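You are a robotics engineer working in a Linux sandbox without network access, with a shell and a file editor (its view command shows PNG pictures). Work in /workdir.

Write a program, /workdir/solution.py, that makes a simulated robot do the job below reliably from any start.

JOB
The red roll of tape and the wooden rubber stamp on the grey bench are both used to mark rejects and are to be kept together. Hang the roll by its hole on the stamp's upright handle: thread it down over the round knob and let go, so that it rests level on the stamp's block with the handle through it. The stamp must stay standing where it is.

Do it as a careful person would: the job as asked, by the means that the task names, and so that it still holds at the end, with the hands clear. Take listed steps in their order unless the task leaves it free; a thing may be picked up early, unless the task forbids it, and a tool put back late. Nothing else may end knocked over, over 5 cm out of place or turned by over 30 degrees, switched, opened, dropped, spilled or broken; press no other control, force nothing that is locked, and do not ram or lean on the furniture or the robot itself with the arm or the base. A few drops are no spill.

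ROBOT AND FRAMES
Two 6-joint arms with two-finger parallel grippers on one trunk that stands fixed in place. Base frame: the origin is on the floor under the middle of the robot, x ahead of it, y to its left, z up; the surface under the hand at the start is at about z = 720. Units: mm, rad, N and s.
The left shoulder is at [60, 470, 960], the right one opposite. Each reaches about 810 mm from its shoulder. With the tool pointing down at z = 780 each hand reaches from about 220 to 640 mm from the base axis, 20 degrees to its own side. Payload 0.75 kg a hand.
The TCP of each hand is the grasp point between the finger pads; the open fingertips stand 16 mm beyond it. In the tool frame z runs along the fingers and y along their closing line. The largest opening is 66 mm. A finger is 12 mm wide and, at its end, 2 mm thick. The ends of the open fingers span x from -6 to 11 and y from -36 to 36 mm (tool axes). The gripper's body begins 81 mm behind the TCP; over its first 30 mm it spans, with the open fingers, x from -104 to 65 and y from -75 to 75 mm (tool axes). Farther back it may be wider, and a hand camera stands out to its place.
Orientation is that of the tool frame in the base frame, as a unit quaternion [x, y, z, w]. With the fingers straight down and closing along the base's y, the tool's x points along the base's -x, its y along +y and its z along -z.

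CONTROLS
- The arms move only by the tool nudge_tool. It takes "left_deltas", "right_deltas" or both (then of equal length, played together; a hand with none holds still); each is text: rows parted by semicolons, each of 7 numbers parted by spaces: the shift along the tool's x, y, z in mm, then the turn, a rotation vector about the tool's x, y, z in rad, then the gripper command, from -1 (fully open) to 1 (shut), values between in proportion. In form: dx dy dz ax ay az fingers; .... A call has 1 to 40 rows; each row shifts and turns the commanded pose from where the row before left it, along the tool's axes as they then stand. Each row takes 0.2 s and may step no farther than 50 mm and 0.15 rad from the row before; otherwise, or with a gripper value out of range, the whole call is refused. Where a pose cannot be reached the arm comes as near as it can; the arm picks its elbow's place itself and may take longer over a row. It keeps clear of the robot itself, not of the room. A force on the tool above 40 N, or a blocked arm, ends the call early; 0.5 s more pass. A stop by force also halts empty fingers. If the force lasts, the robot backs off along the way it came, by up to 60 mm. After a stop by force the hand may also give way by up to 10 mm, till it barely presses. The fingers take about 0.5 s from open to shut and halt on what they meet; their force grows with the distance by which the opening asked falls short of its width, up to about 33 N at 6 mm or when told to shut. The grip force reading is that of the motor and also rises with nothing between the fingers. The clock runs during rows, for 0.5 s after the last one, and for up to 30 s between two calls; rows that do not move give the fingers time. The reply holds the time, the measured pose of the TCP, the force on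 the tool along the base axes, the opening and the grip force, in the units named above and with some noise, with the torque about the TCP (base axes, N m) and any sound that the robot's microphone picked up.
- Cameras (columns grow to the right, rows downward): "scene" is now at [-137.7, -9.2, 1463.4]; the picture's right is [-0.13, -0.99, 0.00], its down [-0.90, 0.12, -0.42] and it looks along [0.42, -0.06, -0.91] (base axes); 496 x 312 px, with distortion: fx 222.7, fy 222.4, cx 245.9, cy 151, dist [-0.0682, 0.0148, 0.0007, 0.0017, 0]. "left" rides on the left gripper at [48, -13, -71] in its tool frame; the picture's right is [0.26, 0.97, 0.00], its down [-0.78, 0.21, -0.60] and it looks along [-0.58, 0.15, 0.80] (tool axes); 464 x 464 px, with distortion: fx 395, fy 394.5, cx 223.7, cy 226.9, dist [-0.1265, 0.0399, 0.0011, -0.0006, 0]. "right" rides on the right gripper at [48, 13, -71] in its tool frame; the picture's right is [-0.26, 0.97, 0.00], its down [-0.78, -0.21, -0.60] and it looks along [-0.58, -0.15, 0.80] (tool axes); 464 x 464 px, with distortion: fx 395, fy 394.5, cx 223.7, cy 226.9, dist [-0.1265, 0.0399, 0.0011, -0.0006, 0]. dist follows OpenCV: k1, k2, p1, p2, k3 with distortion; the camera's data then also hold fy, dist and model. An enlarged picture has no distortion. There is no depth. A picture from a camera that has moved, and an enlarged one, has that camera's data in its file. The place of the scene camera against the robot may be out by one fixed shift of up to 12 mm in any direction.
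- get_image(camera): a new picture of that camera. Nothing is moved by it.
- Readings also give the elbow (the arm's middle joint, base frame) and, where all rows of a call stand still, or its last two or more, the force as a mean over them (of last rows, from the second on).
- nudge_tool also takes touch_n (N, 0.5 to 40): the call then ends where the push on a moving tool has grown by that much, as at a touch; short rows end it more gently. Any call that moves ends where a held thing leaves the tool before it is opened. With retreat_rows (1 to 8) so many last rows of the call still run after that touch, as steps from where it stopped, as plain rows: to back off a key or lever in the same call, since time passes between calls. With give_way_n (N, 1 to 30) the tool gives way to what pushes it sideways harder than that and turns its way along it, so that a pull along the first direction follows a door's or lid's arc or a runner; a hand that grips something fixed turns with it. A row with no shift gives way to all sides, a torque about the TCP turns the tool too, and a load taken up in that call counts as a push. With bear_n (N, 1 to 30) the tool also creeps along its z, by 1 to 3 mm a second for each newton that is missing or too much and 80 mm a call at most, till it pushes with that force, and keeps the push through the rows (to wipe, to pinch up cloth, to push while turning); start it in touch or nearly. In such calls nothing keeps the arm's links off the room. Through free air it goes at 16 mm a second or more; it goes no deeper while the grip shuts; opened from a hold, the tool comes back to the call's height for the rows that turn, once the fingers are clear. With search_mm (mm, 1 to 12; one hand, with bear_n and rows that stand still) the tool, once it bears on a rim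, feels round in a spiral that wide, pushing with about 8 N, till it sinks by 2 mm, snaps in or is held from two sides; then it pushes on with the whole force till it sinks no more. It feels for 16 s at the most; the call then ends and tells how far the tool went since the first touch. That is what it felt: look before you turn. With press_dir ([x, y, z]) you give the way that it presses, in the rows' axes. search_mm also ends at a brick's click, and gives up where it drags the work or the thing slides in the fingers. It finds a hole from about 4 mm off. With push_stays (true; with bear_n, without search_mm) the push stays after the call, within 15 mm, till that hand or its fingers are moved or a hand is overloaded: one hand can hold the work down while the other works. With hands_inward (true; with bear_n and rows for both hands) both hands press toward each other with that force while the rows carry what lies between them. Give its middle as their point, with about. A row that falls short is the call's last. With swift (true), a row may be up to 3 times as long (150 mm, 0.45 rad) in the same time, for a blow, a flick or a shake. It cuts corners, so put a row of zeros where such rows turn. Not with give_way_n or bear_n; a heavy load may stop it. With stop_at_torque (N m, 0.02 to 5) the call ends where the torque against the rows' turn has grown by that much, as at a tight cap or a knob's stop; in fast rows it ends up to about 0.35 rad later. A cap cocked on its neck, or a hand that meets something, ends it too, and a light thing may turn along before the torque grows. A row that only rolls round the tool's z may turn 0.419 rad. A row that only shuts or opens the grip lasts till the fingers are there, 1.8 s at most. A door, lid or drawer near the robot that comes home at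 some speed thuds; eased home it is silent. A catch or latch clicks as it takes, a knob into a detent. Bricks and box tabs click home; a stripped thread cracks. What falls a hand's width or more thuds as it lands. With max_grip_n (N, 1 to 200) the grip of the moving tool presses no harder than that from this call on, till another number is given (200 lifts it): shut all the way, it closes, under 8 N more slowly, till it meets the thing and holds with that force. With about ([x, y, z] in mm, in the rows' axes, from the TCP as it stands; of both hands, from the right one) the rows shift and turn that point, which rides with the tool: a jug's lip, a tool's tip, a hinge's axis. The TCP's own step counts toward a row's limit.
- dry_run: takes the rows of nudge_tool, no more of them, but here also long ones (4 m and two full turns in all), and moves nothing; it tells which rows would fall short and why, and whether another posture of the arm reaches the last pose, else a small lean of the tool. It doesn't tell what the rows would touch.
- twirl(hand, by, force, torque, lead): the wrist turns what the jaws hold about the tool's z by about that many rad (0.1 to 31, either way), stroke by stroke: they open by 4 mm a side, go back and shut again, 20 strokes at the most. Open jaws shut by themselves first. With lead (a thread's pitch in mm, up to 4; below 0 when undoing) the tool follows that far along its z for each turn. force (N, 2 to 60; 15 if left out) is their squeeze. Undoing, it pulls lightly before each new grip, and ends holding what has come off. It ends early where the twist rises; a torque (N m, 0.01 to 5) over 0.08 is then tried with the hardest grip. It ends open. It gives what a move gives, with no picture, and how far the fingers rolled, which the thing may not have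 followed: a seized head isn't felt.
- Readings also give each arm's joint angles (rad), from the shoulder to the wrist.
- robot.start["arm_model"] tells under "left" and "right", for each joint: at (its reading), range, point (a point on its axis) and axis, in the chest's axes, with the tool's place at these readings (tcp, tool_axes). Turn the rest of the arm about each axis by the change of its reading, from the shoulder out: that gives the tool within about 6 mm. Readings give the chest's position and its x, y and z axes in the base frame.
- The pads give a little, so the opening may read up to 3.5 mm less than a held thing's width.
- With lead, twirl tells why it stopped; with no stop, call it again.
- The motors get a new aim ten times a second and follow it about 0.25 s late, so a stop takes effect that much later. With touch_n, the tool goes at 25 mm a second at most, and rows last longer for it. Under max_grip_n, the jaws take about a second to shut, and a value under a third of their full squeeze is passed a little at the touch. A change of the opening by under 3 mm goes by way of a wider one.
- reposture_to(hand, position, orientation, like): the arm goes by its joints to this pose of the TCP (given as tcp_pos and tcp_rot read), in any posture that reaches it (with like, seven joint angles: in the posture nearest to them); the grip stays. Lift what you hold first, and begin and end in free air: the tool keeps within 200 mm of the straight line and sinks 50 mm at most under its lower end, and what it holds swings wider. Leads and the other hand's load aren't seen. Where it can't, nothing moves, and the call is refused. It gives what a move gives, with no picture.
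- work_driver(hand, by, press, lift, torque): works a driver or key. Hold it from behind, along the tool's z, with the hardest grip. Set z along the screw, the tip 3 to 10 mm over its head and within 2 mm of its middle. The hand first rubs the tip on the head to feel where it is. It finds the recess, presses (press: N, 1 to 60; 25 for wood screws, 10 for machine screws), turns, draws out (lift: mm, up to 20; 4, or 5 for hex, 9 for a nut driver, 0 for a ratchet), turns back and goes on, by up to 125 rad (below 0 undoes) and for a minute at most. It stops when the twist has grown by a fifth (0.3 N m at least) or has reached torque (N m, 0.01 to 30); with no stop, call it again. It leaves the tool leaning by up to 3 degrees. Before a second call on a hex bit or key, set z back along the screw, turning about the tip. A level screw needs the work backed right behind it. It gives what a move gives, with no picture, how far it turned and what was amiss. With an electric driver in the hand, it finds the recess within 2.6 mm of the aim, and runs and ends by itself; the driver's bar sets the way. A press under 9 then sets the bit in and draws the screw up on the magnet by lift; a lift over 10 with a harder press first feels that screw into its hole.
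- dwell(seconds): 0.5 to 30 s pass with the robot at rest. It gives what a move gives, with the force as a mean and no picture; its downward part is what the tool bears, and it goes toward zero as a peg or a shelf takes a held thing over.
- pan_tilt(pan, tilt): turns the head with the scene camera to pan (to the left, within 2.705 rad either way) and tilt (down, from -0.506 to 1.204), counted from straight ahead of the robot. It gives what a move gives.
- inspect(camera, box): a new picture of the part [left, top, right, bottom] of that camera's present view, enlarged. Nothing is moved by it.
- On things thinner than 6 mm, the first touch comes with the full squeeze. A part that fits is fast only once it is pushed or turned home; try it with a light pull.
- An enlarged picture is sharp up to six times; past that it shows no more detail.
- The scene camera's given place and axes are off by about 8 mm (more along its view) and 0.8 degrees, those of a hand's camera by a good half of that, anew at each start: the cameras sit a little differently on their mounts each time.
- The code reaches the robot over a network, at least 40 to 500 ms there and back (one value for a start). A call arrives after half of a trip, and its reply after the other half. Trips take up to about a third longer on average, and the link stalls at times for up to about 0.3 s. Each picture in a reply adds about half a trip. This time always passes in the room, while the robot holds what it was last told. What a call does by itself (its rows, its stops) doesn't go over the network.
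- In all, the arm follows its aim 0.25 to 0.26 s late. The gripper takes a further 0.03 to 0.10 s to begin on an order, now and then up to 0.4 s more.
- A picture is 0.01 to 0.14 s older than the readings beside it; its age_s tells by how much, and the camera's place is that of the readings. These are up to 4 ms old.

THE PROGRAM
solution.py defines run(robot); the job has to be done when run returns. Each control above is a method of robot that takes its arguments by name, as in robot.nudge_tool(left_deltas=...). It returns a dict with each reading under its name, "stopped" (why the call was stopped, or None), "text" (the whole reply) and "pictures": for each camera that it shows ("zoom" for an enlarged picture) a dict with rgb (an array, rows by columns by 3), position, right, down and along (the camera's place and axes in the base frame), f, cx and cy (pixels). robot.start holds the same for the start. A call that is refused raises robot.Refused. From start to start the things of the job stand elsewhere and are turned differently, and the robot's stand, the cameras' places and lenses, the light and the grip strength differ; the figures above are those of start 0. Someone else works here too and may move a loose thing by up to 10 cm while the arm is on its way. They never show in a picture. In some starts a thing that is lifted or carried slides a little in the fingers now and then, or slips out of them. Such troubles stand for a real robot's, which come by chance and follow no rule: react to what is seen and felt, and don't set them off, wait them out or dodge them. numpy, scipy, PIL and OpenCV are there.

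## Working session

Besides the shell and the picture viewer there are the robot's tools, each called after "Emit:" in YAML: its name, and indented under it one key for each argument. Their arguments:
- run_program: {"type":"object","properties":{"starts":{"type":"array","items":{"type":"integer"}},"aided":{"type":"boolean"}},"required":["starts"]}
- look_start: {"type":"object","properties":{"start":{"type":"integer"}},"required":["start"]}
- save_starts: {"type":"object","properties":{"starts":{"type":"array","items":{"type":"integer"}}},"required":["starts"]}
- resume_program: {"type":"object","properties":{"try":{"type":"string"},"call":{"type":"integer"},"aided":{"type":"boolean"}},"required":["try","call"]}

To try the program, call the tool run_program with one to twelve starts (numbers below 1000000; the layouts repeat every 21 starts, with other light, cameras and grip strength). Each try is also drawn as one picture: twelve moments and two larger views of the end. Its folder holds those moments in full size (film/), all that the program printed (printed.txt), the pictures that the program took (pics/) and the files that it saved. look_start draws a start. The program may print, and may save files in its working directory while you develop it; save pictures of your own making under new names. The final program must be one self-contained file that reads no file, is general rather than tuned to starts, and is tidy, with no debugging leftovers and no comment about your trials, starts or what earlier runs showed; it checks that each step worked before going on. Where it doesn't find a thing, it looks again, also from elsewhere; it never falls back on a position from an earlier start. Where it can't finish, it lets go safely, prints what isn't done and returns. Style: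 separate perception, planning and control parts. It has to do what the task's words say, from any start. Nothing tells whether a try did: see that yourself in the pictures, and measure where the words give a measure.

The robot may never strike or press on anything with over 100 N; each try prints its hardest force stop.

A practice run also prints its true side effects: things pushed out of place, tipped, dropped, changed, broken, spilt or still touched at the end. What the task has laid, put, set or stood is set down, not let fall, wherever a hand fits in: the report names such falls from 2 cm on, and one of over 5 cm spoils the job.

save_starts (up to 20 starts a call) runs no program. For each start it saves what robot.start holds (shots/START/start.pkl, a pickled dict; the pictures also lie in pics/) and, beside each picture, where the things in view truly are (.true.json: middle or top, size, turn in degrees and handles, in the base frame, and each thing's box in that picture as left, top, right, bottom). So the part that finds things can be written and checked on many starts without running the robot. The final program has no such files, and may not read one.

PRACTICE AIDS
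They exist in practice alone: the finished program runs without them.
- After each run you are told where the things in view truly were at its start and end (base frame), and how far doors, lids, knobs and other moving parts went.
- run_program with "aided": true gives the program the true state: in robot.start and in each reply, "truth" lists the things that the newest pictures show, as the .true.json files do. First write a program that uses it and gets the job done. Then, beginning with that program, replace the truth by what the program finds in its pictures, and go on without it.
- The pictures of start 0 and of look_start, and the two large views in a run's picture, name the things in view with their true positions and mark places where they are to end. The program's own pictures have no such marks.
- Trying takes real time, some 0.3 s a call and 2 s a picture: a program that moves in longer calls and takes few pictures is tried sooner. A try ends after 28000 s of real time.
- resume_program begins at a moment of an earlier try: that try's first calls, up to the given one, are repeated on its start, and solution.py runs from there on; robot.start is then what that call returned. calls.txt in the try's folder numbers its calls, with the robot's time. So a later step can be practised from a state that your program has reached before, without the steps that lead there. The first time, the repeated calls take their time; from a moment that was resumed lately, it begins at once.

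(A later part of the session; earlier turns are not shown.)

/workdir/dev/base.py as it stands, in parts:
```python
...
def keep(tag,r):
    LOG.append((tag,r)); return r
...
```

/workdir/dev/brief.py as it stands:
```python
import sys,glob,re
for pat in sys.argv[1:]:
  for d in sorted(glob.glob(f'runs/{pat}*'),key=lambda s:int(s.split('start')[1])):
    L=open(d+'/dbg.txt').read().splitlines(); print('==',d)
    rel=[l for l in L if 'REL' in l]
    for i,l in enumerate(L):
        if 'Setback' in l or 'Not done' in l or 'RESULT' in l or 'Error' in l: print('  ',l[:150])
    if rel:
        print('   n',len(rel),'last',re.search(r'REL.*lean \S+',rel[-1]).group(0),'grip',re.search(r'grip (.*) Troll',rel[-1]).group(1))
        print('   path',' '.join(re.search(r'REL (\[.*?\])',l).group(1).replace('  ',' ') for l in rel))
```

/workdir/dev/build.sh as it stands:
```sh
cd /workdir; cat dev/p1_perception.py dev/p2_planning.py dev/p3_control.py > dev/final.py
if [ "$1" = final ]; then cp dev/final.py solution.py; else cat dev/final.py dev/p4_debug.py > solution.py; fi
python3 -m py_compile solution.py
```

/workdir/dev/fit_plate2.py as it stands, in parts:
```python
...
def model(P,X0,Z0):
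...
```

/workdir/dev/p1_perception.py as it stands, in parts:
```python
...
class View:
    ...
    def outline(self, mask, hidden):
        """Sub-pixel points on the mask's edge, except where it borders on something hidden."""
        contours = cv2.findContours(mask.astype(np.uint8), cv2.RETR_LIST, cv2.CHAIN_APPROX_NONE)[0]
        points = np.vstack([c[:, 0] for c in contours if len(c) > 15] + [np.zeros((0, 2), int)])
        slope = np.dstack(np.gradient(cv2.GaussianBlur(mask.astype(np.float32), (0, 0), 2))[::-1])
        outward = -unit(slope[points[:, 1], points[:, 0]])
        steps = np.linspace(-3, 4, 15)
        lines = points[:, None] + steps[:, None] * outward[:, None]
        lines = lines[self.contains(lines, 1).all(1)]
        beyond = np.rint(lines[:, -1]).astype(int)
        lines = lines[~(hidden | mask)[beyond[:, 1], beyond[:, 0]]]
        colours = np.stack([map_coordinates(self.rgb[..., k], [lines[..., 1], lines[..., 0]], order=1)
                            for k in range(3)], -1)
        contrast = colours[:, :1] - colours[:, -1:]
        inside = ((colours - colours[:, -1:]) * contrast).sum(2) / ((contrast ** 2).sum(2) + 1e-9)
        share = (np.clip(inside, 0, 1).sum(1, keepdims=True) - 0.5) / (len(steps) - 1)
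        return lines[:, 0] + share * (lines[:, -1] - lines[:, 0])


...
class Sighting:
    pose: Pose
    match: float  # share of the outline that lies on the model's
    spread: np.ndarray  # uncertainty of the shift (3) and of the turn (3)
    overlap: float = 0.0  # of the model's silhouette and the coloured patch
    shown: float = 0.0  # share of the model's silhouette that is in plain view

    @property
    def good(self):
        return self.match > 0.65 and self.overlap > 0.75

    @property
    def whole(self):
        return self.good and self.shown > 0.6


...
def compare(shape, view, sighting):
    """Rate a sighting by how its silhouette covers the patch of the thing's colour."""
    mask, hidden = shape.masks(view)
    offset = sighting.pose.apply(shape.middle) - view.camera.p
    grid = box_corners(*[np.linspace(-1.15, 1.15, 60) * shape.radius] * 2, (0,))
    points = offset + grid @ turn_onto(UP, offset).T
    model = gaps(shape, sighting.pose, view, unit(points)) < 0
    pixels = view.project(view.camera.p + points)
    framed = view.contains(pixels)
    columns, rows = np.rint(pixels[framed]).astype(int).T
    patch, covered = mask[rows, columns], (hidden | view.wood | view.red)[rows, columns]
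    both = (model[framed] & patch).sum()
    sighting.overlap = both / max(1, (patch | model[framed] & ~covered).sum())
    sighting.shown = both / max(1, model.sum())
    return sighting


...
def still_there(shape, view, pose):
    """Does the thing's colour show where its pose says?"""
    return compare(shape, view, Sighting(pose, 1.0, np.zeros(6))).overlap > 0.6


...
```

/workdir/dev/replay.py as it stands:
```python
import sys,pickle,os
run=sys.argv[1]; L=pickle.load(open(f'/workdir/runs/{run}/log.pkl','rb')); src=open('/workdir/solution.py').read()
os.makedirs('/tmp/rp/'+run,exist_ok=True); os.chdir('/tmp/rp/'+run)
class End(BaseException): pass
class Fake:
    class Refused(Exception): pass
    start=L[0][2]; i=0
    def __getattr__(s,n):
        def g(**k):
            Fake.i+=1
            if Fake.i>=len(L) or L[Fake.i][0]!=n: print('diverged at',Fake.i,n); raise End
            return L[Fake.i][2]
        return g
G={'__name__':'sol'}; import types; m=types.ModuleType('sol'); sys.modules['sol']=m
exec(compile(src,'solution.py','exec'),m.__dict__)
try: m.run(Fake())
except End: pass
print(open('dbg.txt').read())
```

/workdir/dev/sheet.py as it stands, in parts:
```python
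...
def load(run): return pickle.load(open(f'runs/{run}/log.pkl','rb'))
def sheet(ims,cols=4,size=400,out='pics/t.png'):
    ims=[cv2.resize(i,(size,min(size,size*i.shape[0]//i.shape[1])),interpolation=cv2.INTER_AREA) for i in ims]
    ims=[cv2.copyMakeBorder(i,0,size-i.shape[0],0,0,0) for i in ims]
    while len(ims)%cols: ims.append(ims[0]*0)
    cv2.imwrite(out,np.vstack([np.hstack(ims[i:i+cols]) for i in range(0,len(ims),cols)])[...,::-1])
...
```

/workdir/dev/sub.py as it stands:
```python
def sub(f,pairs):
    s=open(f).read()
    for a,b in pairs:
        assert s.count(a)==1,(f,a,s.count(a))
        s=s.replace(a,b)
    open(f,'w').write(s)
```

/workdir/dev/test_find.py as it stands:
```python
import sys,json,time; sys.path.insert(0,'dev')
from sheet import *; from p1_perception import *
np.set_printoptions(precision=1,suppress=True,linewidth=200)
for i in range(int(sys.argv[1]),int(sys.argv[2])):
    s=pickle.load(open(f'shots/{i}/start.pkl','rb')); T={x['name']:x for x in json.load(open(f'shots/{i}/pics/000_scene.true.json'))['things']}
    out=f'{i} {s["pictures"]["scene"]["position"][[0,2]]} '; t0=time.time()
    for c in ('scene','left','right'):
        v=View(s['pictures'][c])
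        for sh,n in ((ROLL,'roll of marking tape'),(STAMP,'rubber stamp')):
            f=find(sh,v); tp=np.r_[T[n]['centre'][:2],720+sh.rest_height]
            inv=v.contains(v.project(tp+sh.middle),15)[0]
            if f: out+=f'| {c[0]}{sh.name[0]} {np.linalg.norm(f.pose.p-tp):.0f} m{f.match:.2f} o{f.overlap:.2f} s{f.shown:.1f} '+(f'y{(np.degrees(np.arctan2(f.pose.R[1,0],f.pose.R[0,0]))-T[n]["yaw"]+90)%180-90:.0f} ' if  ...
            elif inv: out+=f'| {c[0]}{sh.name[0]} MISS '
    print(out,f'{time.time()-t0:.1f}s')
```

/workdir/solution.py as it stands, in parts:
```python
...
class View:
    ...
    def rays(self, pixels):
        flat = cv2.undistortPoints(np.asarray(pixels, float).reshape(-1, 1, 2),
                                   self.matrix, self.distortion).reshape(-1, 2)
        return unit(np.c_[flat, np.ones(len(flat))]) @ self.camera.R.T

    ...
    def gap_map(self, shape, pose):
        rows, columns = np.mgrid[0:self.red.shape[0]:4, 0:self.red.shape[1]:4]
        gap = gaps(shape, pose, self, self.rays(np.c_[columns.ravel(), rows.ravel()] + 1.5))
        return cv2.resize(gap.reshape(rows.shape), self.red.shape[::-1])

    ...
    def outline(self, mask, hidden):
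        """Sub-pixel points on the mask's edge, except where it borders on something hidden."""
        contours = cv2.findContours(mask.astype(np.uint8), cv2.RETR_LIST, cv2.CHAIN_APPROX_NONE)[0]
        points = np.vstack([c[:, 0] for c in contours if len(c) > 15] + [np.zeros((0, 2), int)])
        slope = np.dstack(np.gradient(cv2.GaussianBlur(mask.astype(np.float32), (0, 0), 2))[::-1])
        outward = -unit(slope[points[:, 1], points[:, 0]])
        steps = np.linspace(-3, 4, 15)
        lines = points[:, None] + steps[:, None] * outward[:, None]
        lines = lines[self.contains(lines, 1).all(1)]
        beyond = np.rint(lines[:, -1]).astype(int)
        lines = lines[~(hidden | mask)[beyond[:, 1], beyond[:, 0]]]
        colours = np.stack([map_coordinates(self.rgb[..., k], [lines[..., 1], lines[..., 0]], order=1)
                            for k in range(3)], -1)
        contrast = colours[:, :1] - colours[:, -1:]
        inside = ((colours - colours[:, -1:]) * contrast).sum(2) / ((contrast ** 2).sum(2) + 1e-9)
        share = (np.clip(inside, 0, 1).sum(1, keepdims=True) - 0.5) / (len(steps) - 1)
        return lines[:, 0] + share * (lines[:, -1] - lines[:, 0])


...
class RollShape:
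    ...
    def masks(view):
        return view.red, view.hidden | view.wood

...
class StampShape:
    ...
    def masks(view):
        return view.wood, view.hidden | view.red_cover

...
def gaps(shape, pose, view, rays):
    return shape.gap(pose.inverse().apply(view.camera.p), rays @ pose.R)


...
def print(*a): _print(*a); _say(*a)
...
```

```bash
cd /workdir; python3 dev/brief.py 015; sed -n '/RESULT/,$p' runs/015_start19/dbg.txt | sed 's/ b \[[^]]*\]//' | cut -c1-215 | head -150
```

```text
== runs/015_start7
   [17 31s] Setback: the roll has moved.
   [84 146s] RESULT [ 9.  -0.5  5.6] 0.1 T rel[ 7.  -1.2  9. ] tilt 0 st[273.0, 80.0, 759.0] 0
   n 11 last REL [-7.4  3.5 16. ] err [-0.3  0.9  2. ] lean 19.7 grip [ 1.1 32.9 12.1] [-1.9 -0.7] w 11.6
   path [ -0.1  4.6 107.5] [ 0.1 4.2 92.9] [-1.4 4.7 78.7] [-2.2 3. 65.5] [-5.3 5.8 50.3] [-8.9 3.3 39.1] [-7.9 3.1 27.1] [-8.9 3.7 16.9] [-5.7 6.2 33.4] [-6.9 4.3 31. ] [-7.4 3.5 16. ]
== runs/015_start15
   [51 66s] RESULT [ 3.3 -3.4  7.2] 3.8 T rel[ 6.3 -3.5  9. ] tilt 2 st[397.0, 187.0, 759.0] 0
   n 8 last REL [-7.9  3.5 16.4] err [-0.6  0.7  0.4] lean 20.2 grip [  1.3 -32.9  13.7] [1.3 0.2] w 11.7
   path [ -2.3  1.3 103.4] [ 0.5 4.8 93.5] [-0.  4.2 83.3] [ 0.4 3.1 65.1] [-7.4 1.2 51.7] [-7.9 2.6 39.5] [-8.  2.9 27.9] [-7.9 3.5 16.4]
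== runs/015_start19
   [51 63s] RESULT [13.2 -2.4 -0.8] 17.6 T rel[-12.2   2.7   2. ] tilt 16 st[422.0, 66.0, 759.0] 0
   [53 65s] RESULT [12.7 -3.   1.7] 15.4 T rel[-12.2   2.7   2. ] tilt 16 st[422.0, 66.0, 759.0] 0
   [53 65s] Setback: the roll does not rest level on the block.
   [55 67s] RESULT [13.  -3.6  0.2] 17.1 T rel[-12.2   2.7   2. ] tilt 16 st[422.0, 66.0, 759.0] 0
   [57 69s] RESULT [12.7 -2.9  1.7] 15.6 T rel[-12.2   2.7   2. ] tilt 16 st[422.0, 66.0, 759.0] 0
   [84 99s] Setback: the stamp has moved.
   [100 115s] Setback: the roll has slid too far in the fingers.
   [112 129s] Setback: the roll has slid too far in the fingers.
   [183 212s] RESULT [-0.7  4.2  6.8] 1.2 T rel[1.1 4.3 9. ] tilt 0 st[419.0, 68.0, 759.0] 0
   n 31 last REL [-0.4  3.4 17. ] err [-1.3  2.3  2. ] lean 20.1 grip [ 1.5 33.  12.8] [ 0.7 -0.1] w 12.1
   path [ -0.2  1.9 107.9] [-0.7 3.9 93.3] [ 0.2 4.9 78.7] [ 0.3 4. 63.7] [-4.7 3.8 50.9] [-7.1 2.8 40.6] [-8.5 4.7 26.8] [-8.5 4.7 14.6] [ 0.7 4.7 17.6] [ -1.9  3.1 106.6] [ 0.1 5.3 91.4] [ -1.2  3.1 108.2] [ 0.1 3.9 90.5] [-0.5 3.3 80.5] [-0.3 3.6 64.8] [-0.1 3.8 65.2] [ -1.  3. 108.2] [-1. 5. 91.] [ 1.3 3.7 78.4] [ 1.5 3.6 78. ] [ 0.4  3.9 103.5] [-1.2 3.6 91.9] [ 1.4 4.5 77.4] [ 0.4 2.1 67.8] [ 1.  3.5 50. ] [-0.7 1.5 42. ] [ 0.8 6.4 25.3] [-1.7 2.9 18.1] [-1.1 4.1 36.7] [-0.8 4. 29.6] [-0.4 3.4 17. ]
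[51 63s] RESULT [13.2 -2.4 -0.8] 17.6 T rel[-12.2   2.7   2. ] tilt 16 st[422.0, 66.0, 759.0] 0
[52 65s] move right [364.6  36.8 890. ] err [0.5 1.  0.4] T 
[53 65s] track roll None [417.3  58.1 753.9] ax[-5.1 -7.3] m0.50 o0.34 s0.38 sd1.2/1.4
[53 65s] find roll [438.3  62.  735.3] ax[13.8 -5. ] m0.99 o0.95 s0.80 sd0.5/3.0
[53 65s] track stamp [426.7  68.  733.5] ax[-0.2  1. ] m0.99 o0.94 s0.70 sd0.7/0.3 
[53 65s] RESULT [12.7 -3.   1.7] 15.4 T rel[-12.2   2.7   2. ] tilt 16 st[422.0, 66.0, 759.0] 0
[53 65s] Setback: the roll does not rest level on the block.
[54 67s] move right [387.6  48.2 850. ] err [-1.8 -1.6  0.1] T 
[55 67s] track roll [438.6  60.5 735.4] ax[14.1 -5.1] m0.98 o0.96 s0.78 sd0.3/0.8 
[55 67s] track stamp [426.7  66.8 734.8] ax[-2.2 -0.4] m0.94 o0.95 s0.70 sd0.6/0.3 
[55 67s] RESULT [13.  -3.6  0.2] 17.1 T rel[-12.2   2.7   2. ] tilt 16 st[422.0, 66.0, 759.0] 0
[56 69s] move right [367.1  42.4 887.9] err [-0.1  1.5 -1.7] T 
[57 69s] track roll [438.3  61.6 735.5] ax[14.  -5.1] m0.99 o0.96 s0.80 sd0.4/0.8 
[57 69s] track stamp [426.7  67.4 733.6] ax[-0.1  1. ] m0.96 o0.95 s0.70 sd0.6/0.3 
[57 69s] RESULT [12.7 -2.9  1.7] 15.6 T rel[-12.2   2.7   2. ] tilt 16 st[422.0, 66.0, 759.0] 0
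[58 71s] move right [393.6  44.3 850. ] err [0.2 0.4 1.5] T 
[59 71s] find roll [438.2  59.9 735.6] ax[14.  -5.1] m0.99 o0.97 s0.82 sd0.3/3.0
[60 71s] track stamp [426.   66.1 736.1] ax[-2.  -0.3] m1.00 o0.97 s0.71 sd0.8/0.5 
[62 75s] move right [427.2  -1.1 860. ] err [-1.  -0.4 -1.6] T 
[63 76s] move right [427.2  -1.1 812.5] err [2.  0.5 2.2] T [([433.0, 60.0, 739.0], 16), ([422.0, 66.0, 759.0], 0)]
[64 76s] track roll [435.4  58.  735.6] ax[13.9 -5.2] m0.97 o0.96 s0.50 sd0.4/0.3 
[65 78s] move right [426.1   4.9 788.8] err [ 1.8 -1.8  0.2] T [([433.0, 60.0, 739.0], 16), ([422.0, 66.0, 759.0], 0)]
[66 78s] track roll [435.1  58.1 735.4] ax[13.9 -5.2] m0.98 o0.96 s0.42 sd0.3/0.3 
[67 80s] move right [427.   11.1 770.7] err [ 0.1 -0.2  0.2] T [([433.0, 60.0, 739.0], 16), ([422.0, 66.0, 759.0], 0)]
[68 80s] track roll [435.6  57.8 735.7] ax[14.  -5.4] m0.84 o0.96 s0.40 sd0.3/0.4 
[69 82s] move right [428.3  15.3 757.7] err [-0.2  1.  -0.5] T [([433.0, 60.0, 739.0], 16), ([422.0, 66.0, 759.0], 0)]
[70 82s] track roll [435.9  57.6 736. ] ax[14.  -5.3] m0.75 o0.95 s0.42 sd0.3/0.2 
[71 83s] move right [429.5  18.9 746.7] err [-1.2 -0.1  0.2] T [([433.0, 59.0, 739.0], 16), ([422.0, 66.0, 759.0], 0)]
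[72 83s] track roll [435.9  57.5 736. ] ax[14.  -5.4] m0.79 o0.96 s0.45 sd0.2/0.2 
[74 87s] move right [413.8  25.  758.5] err [-0.6 -1.1 -3.9] T [([420.0, 62.0, 757.0], 21), ([418.0, 66.0, 759.0], 0)]
[75 87s] track roll [421.9  59.3 754.1] ax[ -3.9 -18.8] m0.68 o0.94 s0.36 sd0.0/0.0 
[75 87s] track roll [423.5  58.5 751.8] ax[ -4.  -18.9] m0.81 o0.97 s0.38 sd0.4/0.3 
[75 87s]    grip [ 2.6 34.1 12.6] [-14.2  -0. ] w 12.2 Troll [420.0, 62.0, 757.0] 21 REL [ 0.7  4.7 17.6] err [ 3.6  1.3 -2.4] lean 19.6 st [418.0, 66.0, 759.0] 0
[76 90s] move right [412.8  24.  860. ] err [-0.7  0.8 -1.2] T 
[77 91s] move right [397.6  86.4 863.7] err [2.6 1.6 2.1] T 
[78 91s] find stamp [426.7  61.1 731.8] ax[-0.1  1.4] m1.00 o0.98 s0.98 sd0.5/0.4
[79 94s] move right [420.5  24.9 847.6] err [-2.  -1.5 -0.7] T 
[80 95s] move right [420.5  24.9 835.6] err [-0.4  0.5  4.7] T 
[81 95s] track roll None [425.6  61.4 840.2] ax[ -2.8 -19.7] m0.49 o0.90 s0.36 sd0.0/0.0
[81 95s] track roll [427.7  60.9 837.7] ax[ -3.5 -19.7] m0.71 o0.92 s0.39 sd0.3/0.4 
[81 95s]    grip [ 1.1 33.  15.3] [-13.6  -0.1] w 12.2 Troll [425.0, 63.0, 842.0] 20 REL [ -1.9   3.1 106.6] err [5.6 1.6 1.6] lean 20.4 st [418.0, 66.0, 759.0] 0
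[81 95s] track stamp [425.2  64.8 731.6] ax[-0.  -0.1] m0.99 o0.85 s0.13 sd0.9/0.3 
[82 97s] move right [419.4  25.4 826.5] err [-0.2 -1.7 -0.7] T 
[83 97s] track roll [424.4  59.5 823. ] ax[ -2.8 -19.2] m0.69 o0.86 s0.36 sd0.0/0.0 
[83 97s] track roll [424.3  59.5 823.1] ax[ -2.7 -19.2] m0.69 o0.87 s0.36 sd0.3/0.4 
[83 97s]    grip [ 1.1 33.  15.3] [-13.6  -0.1] w 12.2 Troll [421.0, 62.0, 827.0] 20 REL [ 0.1  5.3 91.4] err [3.6 1.8 1.4] lean 19.8 st [418.0, 66.0, 759.0] 0
[83 97s] track stamp None [423.4  65.5 730.7] ax[-0.2 -0.4] m0.83 o0.65 s0.08 sd0.5/0.3
[83 97s] still False 0.53
[84 99s] move right [419.   23.6 860. ] err [ 0.1 -1.  -3.9] T 
[84 99s] Setback: the stamp has moved.
[85 99s] track roll [424.2  58.7 852.9] ax[ -2.8 -18.8] m0.71 o0.86 s0.36 sd0.0/0.0 
[85 99s] track roll [424.2  58.7 852.9] ax[ -2.7 -18.8] m0.71 o0.87 s0.36 sd0.3/0.4 
[85 99s]    grip [ 1.1 33.  15.3] [-13.6  -0.1] w 12.2 Troll [422.0, 61.0, 857.0] 19 
[88 101s] find stamp [413.2  57.  732.2] ax[1.3 1. ] m1.00 o0.90 s0.88 sd5.6/1.1
[89 104s] move right [392.1  82.3 859.9] err [0.3 1.1 1.1] T 
[90 104s] find stamp [425.8  65.5 730.6] ax[-0.4 -0.2] m1.00 o0.96 s0.91 sd0.5/0.4
[91 106s] move right [419.4  25.7 849.4] err [-2.9 -0.6 -1.1] T 
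[92 108s] move right [419.4  25.7 837.4] err [1.4 0.1 3.6] T 
[93 108s] track roll [425.8  61.8 838.6] ax[ -3.  -19.7] m0.70 o0.86 s0.36 sd0.0/0.0 
[93 108s] track roll [425.8  61.9 838.5] ax[ -3.1 -19.7] m0.70 o0.86 s0.36 sd0.3/0.4 
[93 108s]    grip [ 1.1 33.  15.3] [-13.6  -0.1] w 12.4 Troll [423.0, 64.0, 843.0] 20 REL [ -1.2   3.1 108.2] err [4.  1.8 2.2] lean 20.3 st [418.0, 66.0, 759.0] 0
[93 108s] track stamp [422.7  65.2 731.1] ax[-0.  -0.4] m0.86 o0.91 s0.15 sd0.7/0.3 
[94 110s] move right [417.1  25.8 826. ] err [-0.2 -0.5 -1.7] T 
[95 110s] track roll [422.1  61.4 821.6] ax[ -2.3 -19.3] m0.67 o0.88 s0.37 sd0.0/0.0 
[95 110s] track roll [422.1  61.4 821.6] ax[ -2.2 -19.3] m0.67 o0.88 s0.37 sd0.3/0.4 
[95 110s]    grip [ 1.1 33.  15.3] [-13.6  -0.1] w 12.4 Troll [419.0, 64.0, 826.0] 20 REL [ 0.1  3.9 90.5] err [1.3 2.1 1.5] lean 19.8 st [418.0, 66.0, 759.0] 0
[95 110s] track stamp [422.9  65.3 731.2] ax[-0.1 -0.4] m0.88 o0.78 s0.13 sd0.5/0.3 
[96 111s] move right [417.2  25.9 814.1] err [0.8 0.2 0.2] T [([420.0, 64.0, 816.0], 20), ([418.0, 66.0, 759.0], 0)]
[97 111s] track roll [423.   62.  811.6] ax[ -2.7 -19.1] m0.65 o0.85 s0.35 sd0.0/0.0 
[97 111s] track roll [422.9  62.  811.6] ax[ -2.5 -19.1] m0.66 o0.85 s0.35 sd0.3/0.4 
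[97 111s]    grip [ 1.1 33.  15.3] [-13.6  -0.1] w 12.4 Troll [420.0, 64.0, 816.0] 20 REL [-0.5  3.3 80.5] err [1.7 1.6 1.5] lean 19.7 st [418.0, 66.0, 759.0] 0
[97 111s] track stamp None [422.6  65.4 731. ] ax[-0.1 -0.4] m0.58 o0.69 s0.16 sd0.5/0.3
[97 111s] still True 0.72
[98 113s] move right [417.2  25.9 798.1] err [ 0.5 -0.   2. ] T [([419.0, 64.0, 801.0], 20), ([418.0, 66.0, 759.0], 0)]
[99 113s] track roll None [422.6  61.9 797.3] ax[ -2.8 -19.2] m0.64 o0.86 s0.36 sd0.0/0.0
[99 113s] track roll None [422.6  61.9 797.2] ax[ -2.8 -19.2] m0.65 o0.86 s0.36 sd0.3/0.4
[99 113s] track roll None [422.6  61.9 797.2] ax[ -2.8 -19.2] m0.65 o0.86 s0.36 sd0.4/0.4
[99 113s] track roll None [422.6  61.9 797.2] ax[ -2.7 -19.2] m0.65 o0.86 s0.36 sd0.3/0.4
[99 113s] track roll None [424.9  64.5 790.1] ax[-36.9 -10.4] m0.26 o0.57 s0.30 sd0.5/1.5
[99 113s] track roll None [407.5  62.  812.8] ax[ 44.6 -18.5] m0.35 o0.33 s0.16 sd0.9/1.1
[100 115s]    grip [ 1.1 33.  15.3] [-13.6  -0.1] w 12.4 Troll [419.0, 64.0, 800.0] 20 REL [-0.3  3.6 64.8] err [1.  1.8 1.8] lean 19.7 st [418.0, 66.0, 759.0] 0
[100 115s] Setback: the roll has slid too far in the fingers.
[101 115s] track roll None [422.5  61.5 796.4] ax[ -2.7 -19.1] m0.65 o0.86 s0.36 sd0.0/0.0
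[101 115s] track roll [422.4  61.5 796.3] ax[ -2.7 -19.1] m0.65 o0.86 s0.36 sd0.3/0.4 
[101 115s]    grip [ 1.1 33.  15.4] [-13.6  -0.1] w 12.4 Troll [419.0, 64.0, 800.0] 20 REL [-0.1  3.8 65.2] err [1.2 2.  2.2] lean 19.7 st [418.0, 66.0, 759.0] 0
[102 118s] move right [417.2  25.6 860. ] err [-0.8  0.8 -3.2] T 
[103 119s] move right [396.6  85.6 858.8] err [ 0.6 -1.3  0.8] T 
[104 119s] find stamp [425.3  65.3 731.3] ax[0.1 0. ] m0.99 o0.97 s0.97 sd0.5/0.4
[105 122s] move right [419.8  25.9 850.4] err [-1.4  1.  -1.3] T 
[106 123s] move right [419.8  25.9 838.4] err [0.9 0.5 3.4] T 
[107 123s] track roll [426.2  62.2 839.6] ax[ -2.9 -19.7] m0.68 o0.86 s0.36 sd0.0/0.0 
[107 123s] track roll [426.3  62.2 839.5] ax[ -3.  -19.7] m0.68 o0.86 s0.36 sd0.3/0.4 
[107 123s]    grip [ 1.1 33.  15.4] [-13.6  -0.1] w 12.4 Troll [423.0, 64.0, 844.0] 20 REL [ -1.    3.  108.2] err [4.2 1.8 1.2] lean 20.4 st [418.0, 66.0, 759.0] 0
[107 123s] track stamp [422.7  65.1 731.7] ax[-0.  -0.3] m0.89 o0.88 s0.15 sd0.8/0.3 
[108 125s] move right [416.9  25.7 826.7] err [ 1.  -1.5 -1.2] T 
[109 125s] track roll [423.1  60.  822.8] ax[ -2.7 -19.2] m0.68 o0.86 s0.36 sd0.0/0.0 
[109 125s] track roll [423.   60.  822.8] ax[ -2.6 -19.2] m0.68 o0.86 s0.36 sd0.3/0.4 
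[109 125s]    grip [ 1.1 33.  15.4] [-13.6  -0.1] w 12.4 Troll [420.0, 62.0, 827.0] 20 REL [-1.  5. 91.] err [1.5 1.3 1. ] lean 19.8 st [418.0, 66.0, 759.0] 0
[109 125s] track stamp None [422.7  64.9 731.4] ax[-0.1 -0.4] m0.75 o0.67 s0.10 sd0.5/0.3
[109 125s] still True 0.71
[110 127s] move right [416.9  25.7 814.7] err [-1.1  0.1 -0.9] T [([417.0, 64.0, 815.0], 20), ([418.0, 66.0, 759.0], 0)]
[111 127s] track roll None [420.7  61.9 810.9] ax[ -2.6 -19.1] m0.65 o0.86 s0.36 sd0.0/0.0
[111 127s] track roll None [420.7  61.9 810.9] ax[ -2.5 -19.1] m0.65 o0.86 s0.36 sd0.3/0.4
[111 127s] track roll None [420.7  61.9 810.9] ax[ -2.5 -19. ] m0.65 o0.86 s0.36 sd0.4/0.4
[111 127s] track roll None [420.7  61.9 810.9] ax[ -2.5 -19. ] m0.65 o0.86 s0.36 sd0.4/0.4
[111 127s] track roll None [423.   64.  804.7] ax[-41.1  -8.4] m0.25 o0.60 s0.31 sd0.6/1.3
[111 127s] track roll None [406.4  61.9 826.5] ax[ 44.1 -18.6] m0.39 o0.30 s0.16 sd0.9/1.0
[112 129s]    grip [ 1.1 33.  15.4] [-13.6  -0.1] w 12.4 Troll [417.0, 64.0, 814.0] 20 REL [ 1.3  3.7 78.4] err [0.6 1.5 1.4] lean 19.7 st [418.0, 66.0, 759.0] 0
[112 129s] Setback: the roll has slid too far in the fingers.
[113 129s] track roll None [420.5  61.8 810.3] ax[ -2.5 -19.1] m0.65 o0.87 s0.36 sd0.0/0.0
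[113 129s] track roll None [420.4  61.8 810.3] ax[ -2.5 -19. ] m0.64 o0.86 s0.36 sd0.3/0.4
[113 129s] track roll None [420.4  61.8 810.3] ax[ -2.5 -19. ] m0.64 o0.86 s0.36 sd0.4/0.4
[113 129s] track roll None [420.4  61.8 810.3] ax[ -2.4 -19. ] m0.64 o0.86 s0.36 sd0.4/0.4
[113 129s] track roll None [422.6  64.2 803.7] ax[-42.   -7.8] m0.26 o0.60 s0.31 sd0.6/1.3
[113 129s] track roll None [405.9  61.8 825.9] ax[ 44.3 -18.6] m0.40 o0.29 s0.15 sd0.9/1.0
[114 130s]    grip [ 1.1 33.  15.4] [-13.6  -0.1] w 12.4 Troll [417.0, 64.0, 814.0] 20 REL [ 1.5  3.6 78. ] err [0.8 1.5 1. ] lean 19.7 st [418.0, 66.0, 759.0] 0
[118 134s] move right [415.5  25.8 860. ] err [ 1.1  1.5 -2. ] T 
[119 136s] move right [ 402.4 -113.1  838.7] err [-0.8  2.4  3.8] T 
[120 136s] track roll [401.6 -77.2 827.7] ax[-0.1 -0.7] m0.79 o0.89 s0.38 sd0.0/0.0 
[120 136s] track roll [401.4 -77.2 827.9] ax[ 0.1 -0.7] m0.79 o0.90 s0.37 sd0.2/0.3 
[120 136s]    grip [ 1.1 33.  15.4] [-13.6  -0.1] w 12.4 Troll [400.0, -74.0, 832.0] 1 
[121 139s] move right [ 402.4 -113.1  773.7] err [-0.5 -0.6 -0.1] T [([400.0, -77.0, 762.0], 1), ([418.0, 66.0, 759.0], 0)]
[122 139s] track roll [401.7 -80.6 758.3] ax[-0.1  0.1] m0.80 o0.90 s0.38 sd0.0/0.0 
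[122 139s] track roll [401.5 -80.6 758.4] ax[0.2 0.1] m0.79 o0.90 s0.38 sd0.2/0.3 
[122 139s]    grip [ 1.1 33.  15.4] [-13.6  -0.1] w 12.4 Troll [400.0, -77.0, 762.0] 1 
[123 140s] move right [ 402.4 -113.1  750.7] err [ 0.3 -1.3 -0.2] T [([401.0, -77.0, 739.0], 1), ([418.0, 66.0, 759.0], 0)]
[124 140s] track roll [402.6 -81.1 735.5] ax[0.  0.4] m0.76 o0.85 s0.38 sd0.0/0.0 
[124 140s] track roll [402.4 -81.1 735.6] ax[0.2 0.4] m0.76 o0.85 s0.37 sd0.2/0.3 
[124 140s]    grip [ 1.1 33.  15.4] [-13.6  -0.1] w 12.4 Troll [401.0, -77.0, 739.0] 1 
[125 142s] move right [ 402.4 -113.1  737.7] err [1.2 0.1 3. ] T [([402.0, -76.0, 729.0], 1), ([418.0, 66.0, 759.0], 0)]
[127 145s] move right [ 402.5 -112.1  751.5] err [ 2.1  1.6 -1.3] T [([402.0, -75.0, 729.0], 0), ([418.0, 66.0, 759.0], 0)]
[128 146s] move right [ 400.4 -112.3  769.4] err [ 0.2 -0.5  1. ] T [([402.0, -75.0, 729.0], 0), ([418.0, 66.0, 759.0], 0)]
[129 148s] move right [ 396.8 -112.5  799.2] err [ 0.4  0.7 -0.5] T [([402.0, -75.0, 729.0], 0), ([418.0, 66.0, 759.0], 0)]
[130 150s] move right [ 397.2 -111.8  860. ] err [-1.6 -0.4 -1.6] T 
[132 155s] move right [395.7 -34.7 850. ] err [1.5 0.1 0.6] T 
[133 155s] find roll [403.8 -76.1 723.6] ax[ 1.4 -2.1] m0.97 o0.97 s0.99 sd0.3/0.6
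[135 158s] move right [377.7 -98.8 860. ] err [-2.7 -0.3  0.4] T 
[136 160s] move right [377.7 -98.8 807.9] err [-0.8 -0.3  1.8] T [([402.0, -75.0, 729.0], 0), ([418.0, 66.0, 759.0], 0)]
[137 160s] track roll [402.9 -79.1 725.4] ax[ 0.2 -0. ] m1.00 o0.98 s0.60 sd0.3/0.4 
[138 162s] move right [373.7 -97.1 782.9] err [ 2.2 -1.6 -2.3] T [([402.0, -75.0, 729.0], 0), ([418.0, 66.0, 759.0], 0)]
[139 162s] track roll [402.6 -78.7 725.3] ax[0.  0.1] m1.00 o0.99 s0.52 sd0.3/0.4 
[140 164s] move right [373.4 -96.7 763.8] err [ 0.  -0.1 -0.2] T [([402.0, -75.0, 729.0], 0), ([418.0, 66.0, 759.0], 0)]
[141 164s] track roll [402.9 -78.9 725.2] ax[-0.3  0. ] m1.00 o0.97 s0.43 sd0.2/0.4 
[142 165s] move right [373.7 -96.9 749.7] err [0.2 1.8 1.7] T [([402.0, -75.0, 729.0], 0), ([418.0, 66.0, 759.0], 0)]
[143 165s] track roll [403.  -79.  725.2] ax[-0.2  0.1] m0.87 o0.97 s0.42 sd0.2/0.2 
[144 167s] move right [373.8 -97.  737.7] err [-0.5  1.1  0.9] T [([402.0, -75.0, 729.0], 0), ([418.0, 66.0, 759.0], 0)]
[145 167s] track roll [402.9 -78.6 725.5] ax[-0.2  0. ] m0.86 o0.96 s0.38 sd0.2/0.2 
[147 170s] move right [373.4 -96.1 758.1] err [-1.4 -1.6 -4.2] T [([400.0, -79.0, 745.0], 0), ([418.0, 66.0, 759.0], 0)]
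[148 170s] track roll None [401.2 -80.1 741.2] ax[0.1 0.1] m0.40 o0.85 s0.31 sd0.0/0.0
[148 170s] track roll [401.1 -82.3 740.9] ax[-0.3  0.7] m0.90 o0.95 s0.35 sd0.2/0.3 
```

```bash
cd /workdir; cat > dev/overlay.py <<'E'
"""replay a run, drawing outline + fitted model for the given call numbers"""
import sys,pickle,os,types,numpy as np,cv2
sys.path.insert(0,'/workdir/dev'); from sheet import sheet
run=sys.argv[1]; want=list(map(int,sys.argv[2].split(',')))
L=pickle.load(open(f'/workdir/runs/{run}/log.pkl','rb')); src=open(sys.argv[3] if len(sys.argv)>3 else f'/workdir/runs/{run}/solution.py').read()
os.makedirs('/tmp/rp/'+run,exist_ok=True); os.chdir('/tmp/rp/'+run)
class End(BaseException): pass
class Fake:
    class Refused(Exception): pass
    start=L[0][2]; i=0
    def __getattr__(s,n):
        def g(**k):
            Fake.i+=1
            if Fake.i>=len(L) or L[Fake.i][0]!=n or Fake.i>max(want): raise End
            return L[Fake.i][2]
        return g
m=types.ModuleType('sol'); sys.modules['sol']=m; exec(compile(src,'solution.py','exec'),m.__dict__)
ims={}; c0=m.compare; keep={}
def cmp(shape,v,s):
    s=c0(shape,v,s)
    if Fake.i in want:
        k=(Fake.i,shape.name)
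        if k not in keep or s.match+s.overlap>keep[k][2].match+keep[k][2].overlap: keep[k]=(shape,v,s)
    return s
m.compare=cmp
try: m.run(Fake())
except End: pass
for (i,_),(shape,v,s) in keep.items():
    if i not in ims: ims[i]=cv2.resize((np.clip(v.rgb*.7,0,1)**.7*255).astype(np.uint8),None,fx=1.5,fy=1.5); cv2.putText(ims[i],str(i),(5,25),0,.8,(255,255,0),2)
    im=ims[i]; g=v.gap_map(shape,s.pose); g=cv2.resize(g,im.shape[1::-1])
    cs=cv2.findContours((g<0).astype(np.uint8),cv2.RETR_LIST,cv2.CHAIN_APPROX_NONE)[0]; cv2.drawContours(im,cs,-1,(255,255,0) if shape.name=='roll' else (0,0,255),1)
    for q in v.outline(*shape.masks(v)): im[min(int(q[1]*1.5+.75),im.shape[0]-1),min(int(q[0]*1.5+.75),im.shape[1]-1)]=(0,255,255) if shape.name=='roll' else (0,255,0)
os.chdir('/workdir'); sheet(list(ims.values()),min(len(ims),2) if len(ims)<5 else 3,696 if len(ims)<5 else 500)
E
python3 dev/overlay.py 015_start19 72,75,83,97
```

```text
Setback: the roll does not rest level on the block.
Setback: the stamp has moved.
```

View /workdir/pics/t.png

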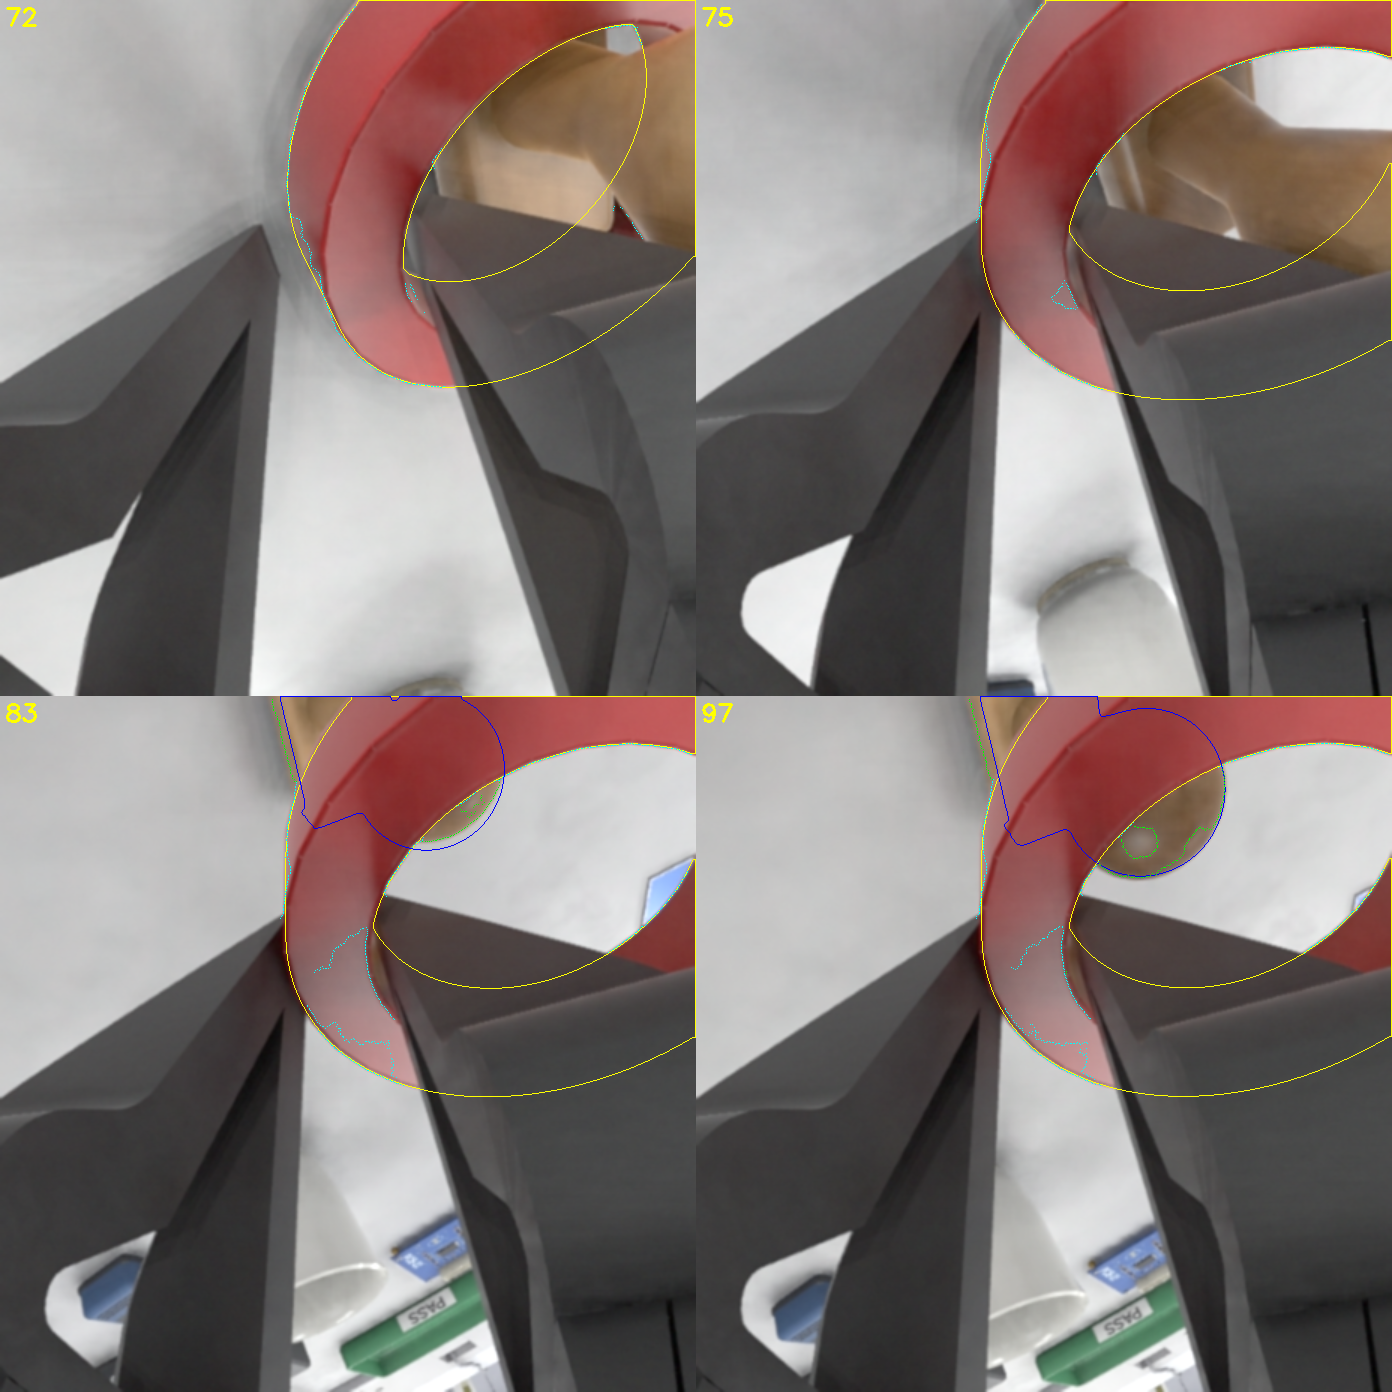

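```bash
cd /workdir; cat > dev/contrast.py <<'E'
import sys,pickle,os,types,numpy as np,cv2,glob,io,contextlib
from multiprocessing import Pool
def one(run):
    L=pickle.load(open(f'/workdir/runs/{run}/log.pkl','rb')); src=open(f'/workdir/runs/{run}/solution.py').read()
    os.makedirs('/tmp/rp/'+run,exist_ok=True); os.chdir('/tmp/rp/'+run)
    class End(BaseException): pass
    class Fake:
        class Refused(Exception): pass
        start=L[0][2]; i=0
        def __getattr__(s,n):
            def g(**k):
                Fake.i+=1
                if Fake.i>=len(L) or L[Fake.i][0]!=n: raise End
                return L[Fake.i][2]
            return g
    src=src.replace("        return lines[:, 0] + share","        self.con=np.linalg.norm(contrast[:,0],axis=1); self.rel=np.linalg.norm(np.log(colours[:,0]+.04)-np.log(colours[:,-1]+.04),axis=1)\n        return lines[:, 0] + share")
    m=types.ModuleType('sol'); sys.modules['sol']=m; exec(compile(src,'solution.py','exec'),m.__dict__)
    c0=m.compare; out=[]
    def cmp(shape,v,s):
        s=c0(shape,v,s)
        if s.match>.6 and s.match<1 and s.overlap>.75:
            e=v.outline(*shape.masks(v)); g=m.gaps(shape,s.pose,v,v.rays(e)); k=np.abs(g)<15
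            out.append(np.c_[np.full(k.sum(),shape.name=='roll'),g[k],v.con[k],v.rel[k]])
        return s
    m.compare=cmp
    try:
        with contextlib.redirect_stdout(io.StringIO()): m.run(Fake())
    except End: pass
    return np.vstack(out)
runs=[os.path.basename(d) for p in sys.argv[1:] for d in glob.glob(f'/workdir/runs/{p}*')]
with Pool(4) as P: D=np.vstack(P.map(one,runs))
for sh in (1,0):
    d=D[D[:,0]==sh]; inl=np.abs(d[:,1])<1; out=np.abs(d[:,1])>1.5
    print('roll' if sh else 'stamp',inl.sum(),out.sum())
    for c,ts in ((2,(.05,.08,.1,.13,.16,.2,.25)),(3,(.1,.15,.2,.25,.3,.4,.5))):
        print('  ',' '.join(f'{t}: {np.mean(d[inl,c]<t):.3f}/{np.mean(d[out,c]<t):.2f}' for t in ts))
E
nproc; time python3 dev/contrast.py 014 015
```

```text
2
roll 162410 12890
   0.05: 0.001/0.25 0.08: 0.004/0.33 0.1: 0.006/0.34 0.13: 0.012/0.36 0.16: 0.019/0.37 0.2: 0.032/0.38 0.25: 0.053/0.41
   0.1: 0.002/0.26 0.15: 0.004/0.32 0.2: 0.006/0.33 0.25: 0.008/0.34 0.3: 0.013/0.35 0.4: 0.029/0.37 0.5: 0.055/0.39
stamp 28591 1569
   0.05: 0.000/0.02 0.08: 0.000/0.04 0.1: 0.001/0.05 0.13: 0.003/0.07 0.16: 0.008/0.10 0.2: 0.022/0.16 0.25: 0.060/0.27
   0.1: 0.000/0.02 0.15: 0.001/0.03 0.2: 0.001/0.05 0.25: 0.002/0.06 0.3: 0.005/0.08 0.4: 0.046/0.20 0.5: 0.378/0.58
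real	1m10.038s
user	1m57.689s
sys	0m4.249s
```

```bash
cd /workdir; PYTHONPATH=dev python3 - <<'E'
from sub import sub
sub('dev/p1_perception.py',[
('''        """Sub-pixel points on the mask's edge, except where it borders on something hidden."""''',
'''        """Sub-pixel points on the mask's edge, except where it borders on cover or fades into glare."""'''),
('''        return lines[:, 0] + share * (lines[:, -1] - lines[:, 0])
''','''        sharp = np.linalg.norm(contrast[:, 0], axis=1) > 0.1
        return (lines[:, 0] + share * (lines[:, -1] - lines[:, 0]))[sharp]
'''),
('''    shown: float = 0.0  # share of the model's silhouette that is in plain view
''','''    shown: float = 0.0  # share of the model's silhouette that is in plain view
    amiss: float = 1.0  # area in which the two disagree, as a share of that silhouette
'''),
('''    sighting.overlap = both / max(1, (patch | model[framed] & ~covered).sum())
    sighting.shown = both / max(1, model.sum())
''','''    either = (patch | model[framed] & ~covered).sum()
    sighting.overlap = both / max(1, either)
    sighting.shown, sighting.amiss = np.array([both, either - both]) / max(1, model.sum())
'''),
('''    """Does the thing's colour show where its pose says?"""
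    return compare(shape, view, Sighting(pose, 1.0, np.zeros(6))).overlap > 0.6
''','''    """Does the thing's colour show where its pose says, as far as it can be seen at all?"""
    sighting = compare(shape, view, Sighting(pose, 1.0, np.zeros(6)))
    return sighting.overlap > 0.6 or sighting.amiss < 0.1
'''),
])
E
sh dev/build.sh; python3 dev/replay.py 015_start19 | sed -n '/^\[75 /,$p' | grep "track\|still\|div" | cut -c1-120 | head -20; python3 dev/test_find.py 0 40 | tail -8
```

```text
32 [-119.3 1489.8] | sr 7 m0.97 o0.81 s0.9 | ss 6 m1.00 o0.82 s0.8 y0 | ls 23 m1.00 o0.96 s1.0 y-3  1.6s
33 [-135.5 1474.3] | sr 19 m0.99 o0.79 s0.8 | ss 20 m1.00 o0.81 s0.8 y1  0.7s
34 [-123.1 1479.9] | sr MISS | ss MISS | ls 14 m1.00 o0.94 s1.0 y1 | rr 38 m1.00 o0.94 s0.9 | rs 41 m1.00 o0.95 s0.7 y1  2.2s
35 [-119.7 1486.3] | sr 12 m1.00 o0.82 s0.9 | ss 10 m1.00 o0.85 s0.9 y-0 | ls 26 m1.00 o0.97 s0.9 y2  1.4s
36 [-139.7 1471.5] | sr 13 m0.97 o0.77 s0.9 | ss MISS | ls 20 m1.00 o0.96 s0.8 y-3  1.4s
37 [-131.  1468.9] | sr MISS | ss 9 m1.00 o0.76 s0.8 y8 | rr 21 m0.99 o0.94 s1.0  1.2s
38 [-111.8 1491.8] | sr 10 m0.99 o0.77 s0.9 | ss 20 m1.00 o0.87 s0.9 y0 | ls 20 m1.00 o0.96 s1.0 y-2 | rr 32 m1.00 o0.95 s1.0  1.7s
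39 [-139.  1466.6] | sr 24 m0.95 o0.80 s0.9 | ss 25 m1.00 o0.80 s0.8 y0 | ls MISS | rs 18 m0.98 o0.94 s0.6 y0  1.3s
```

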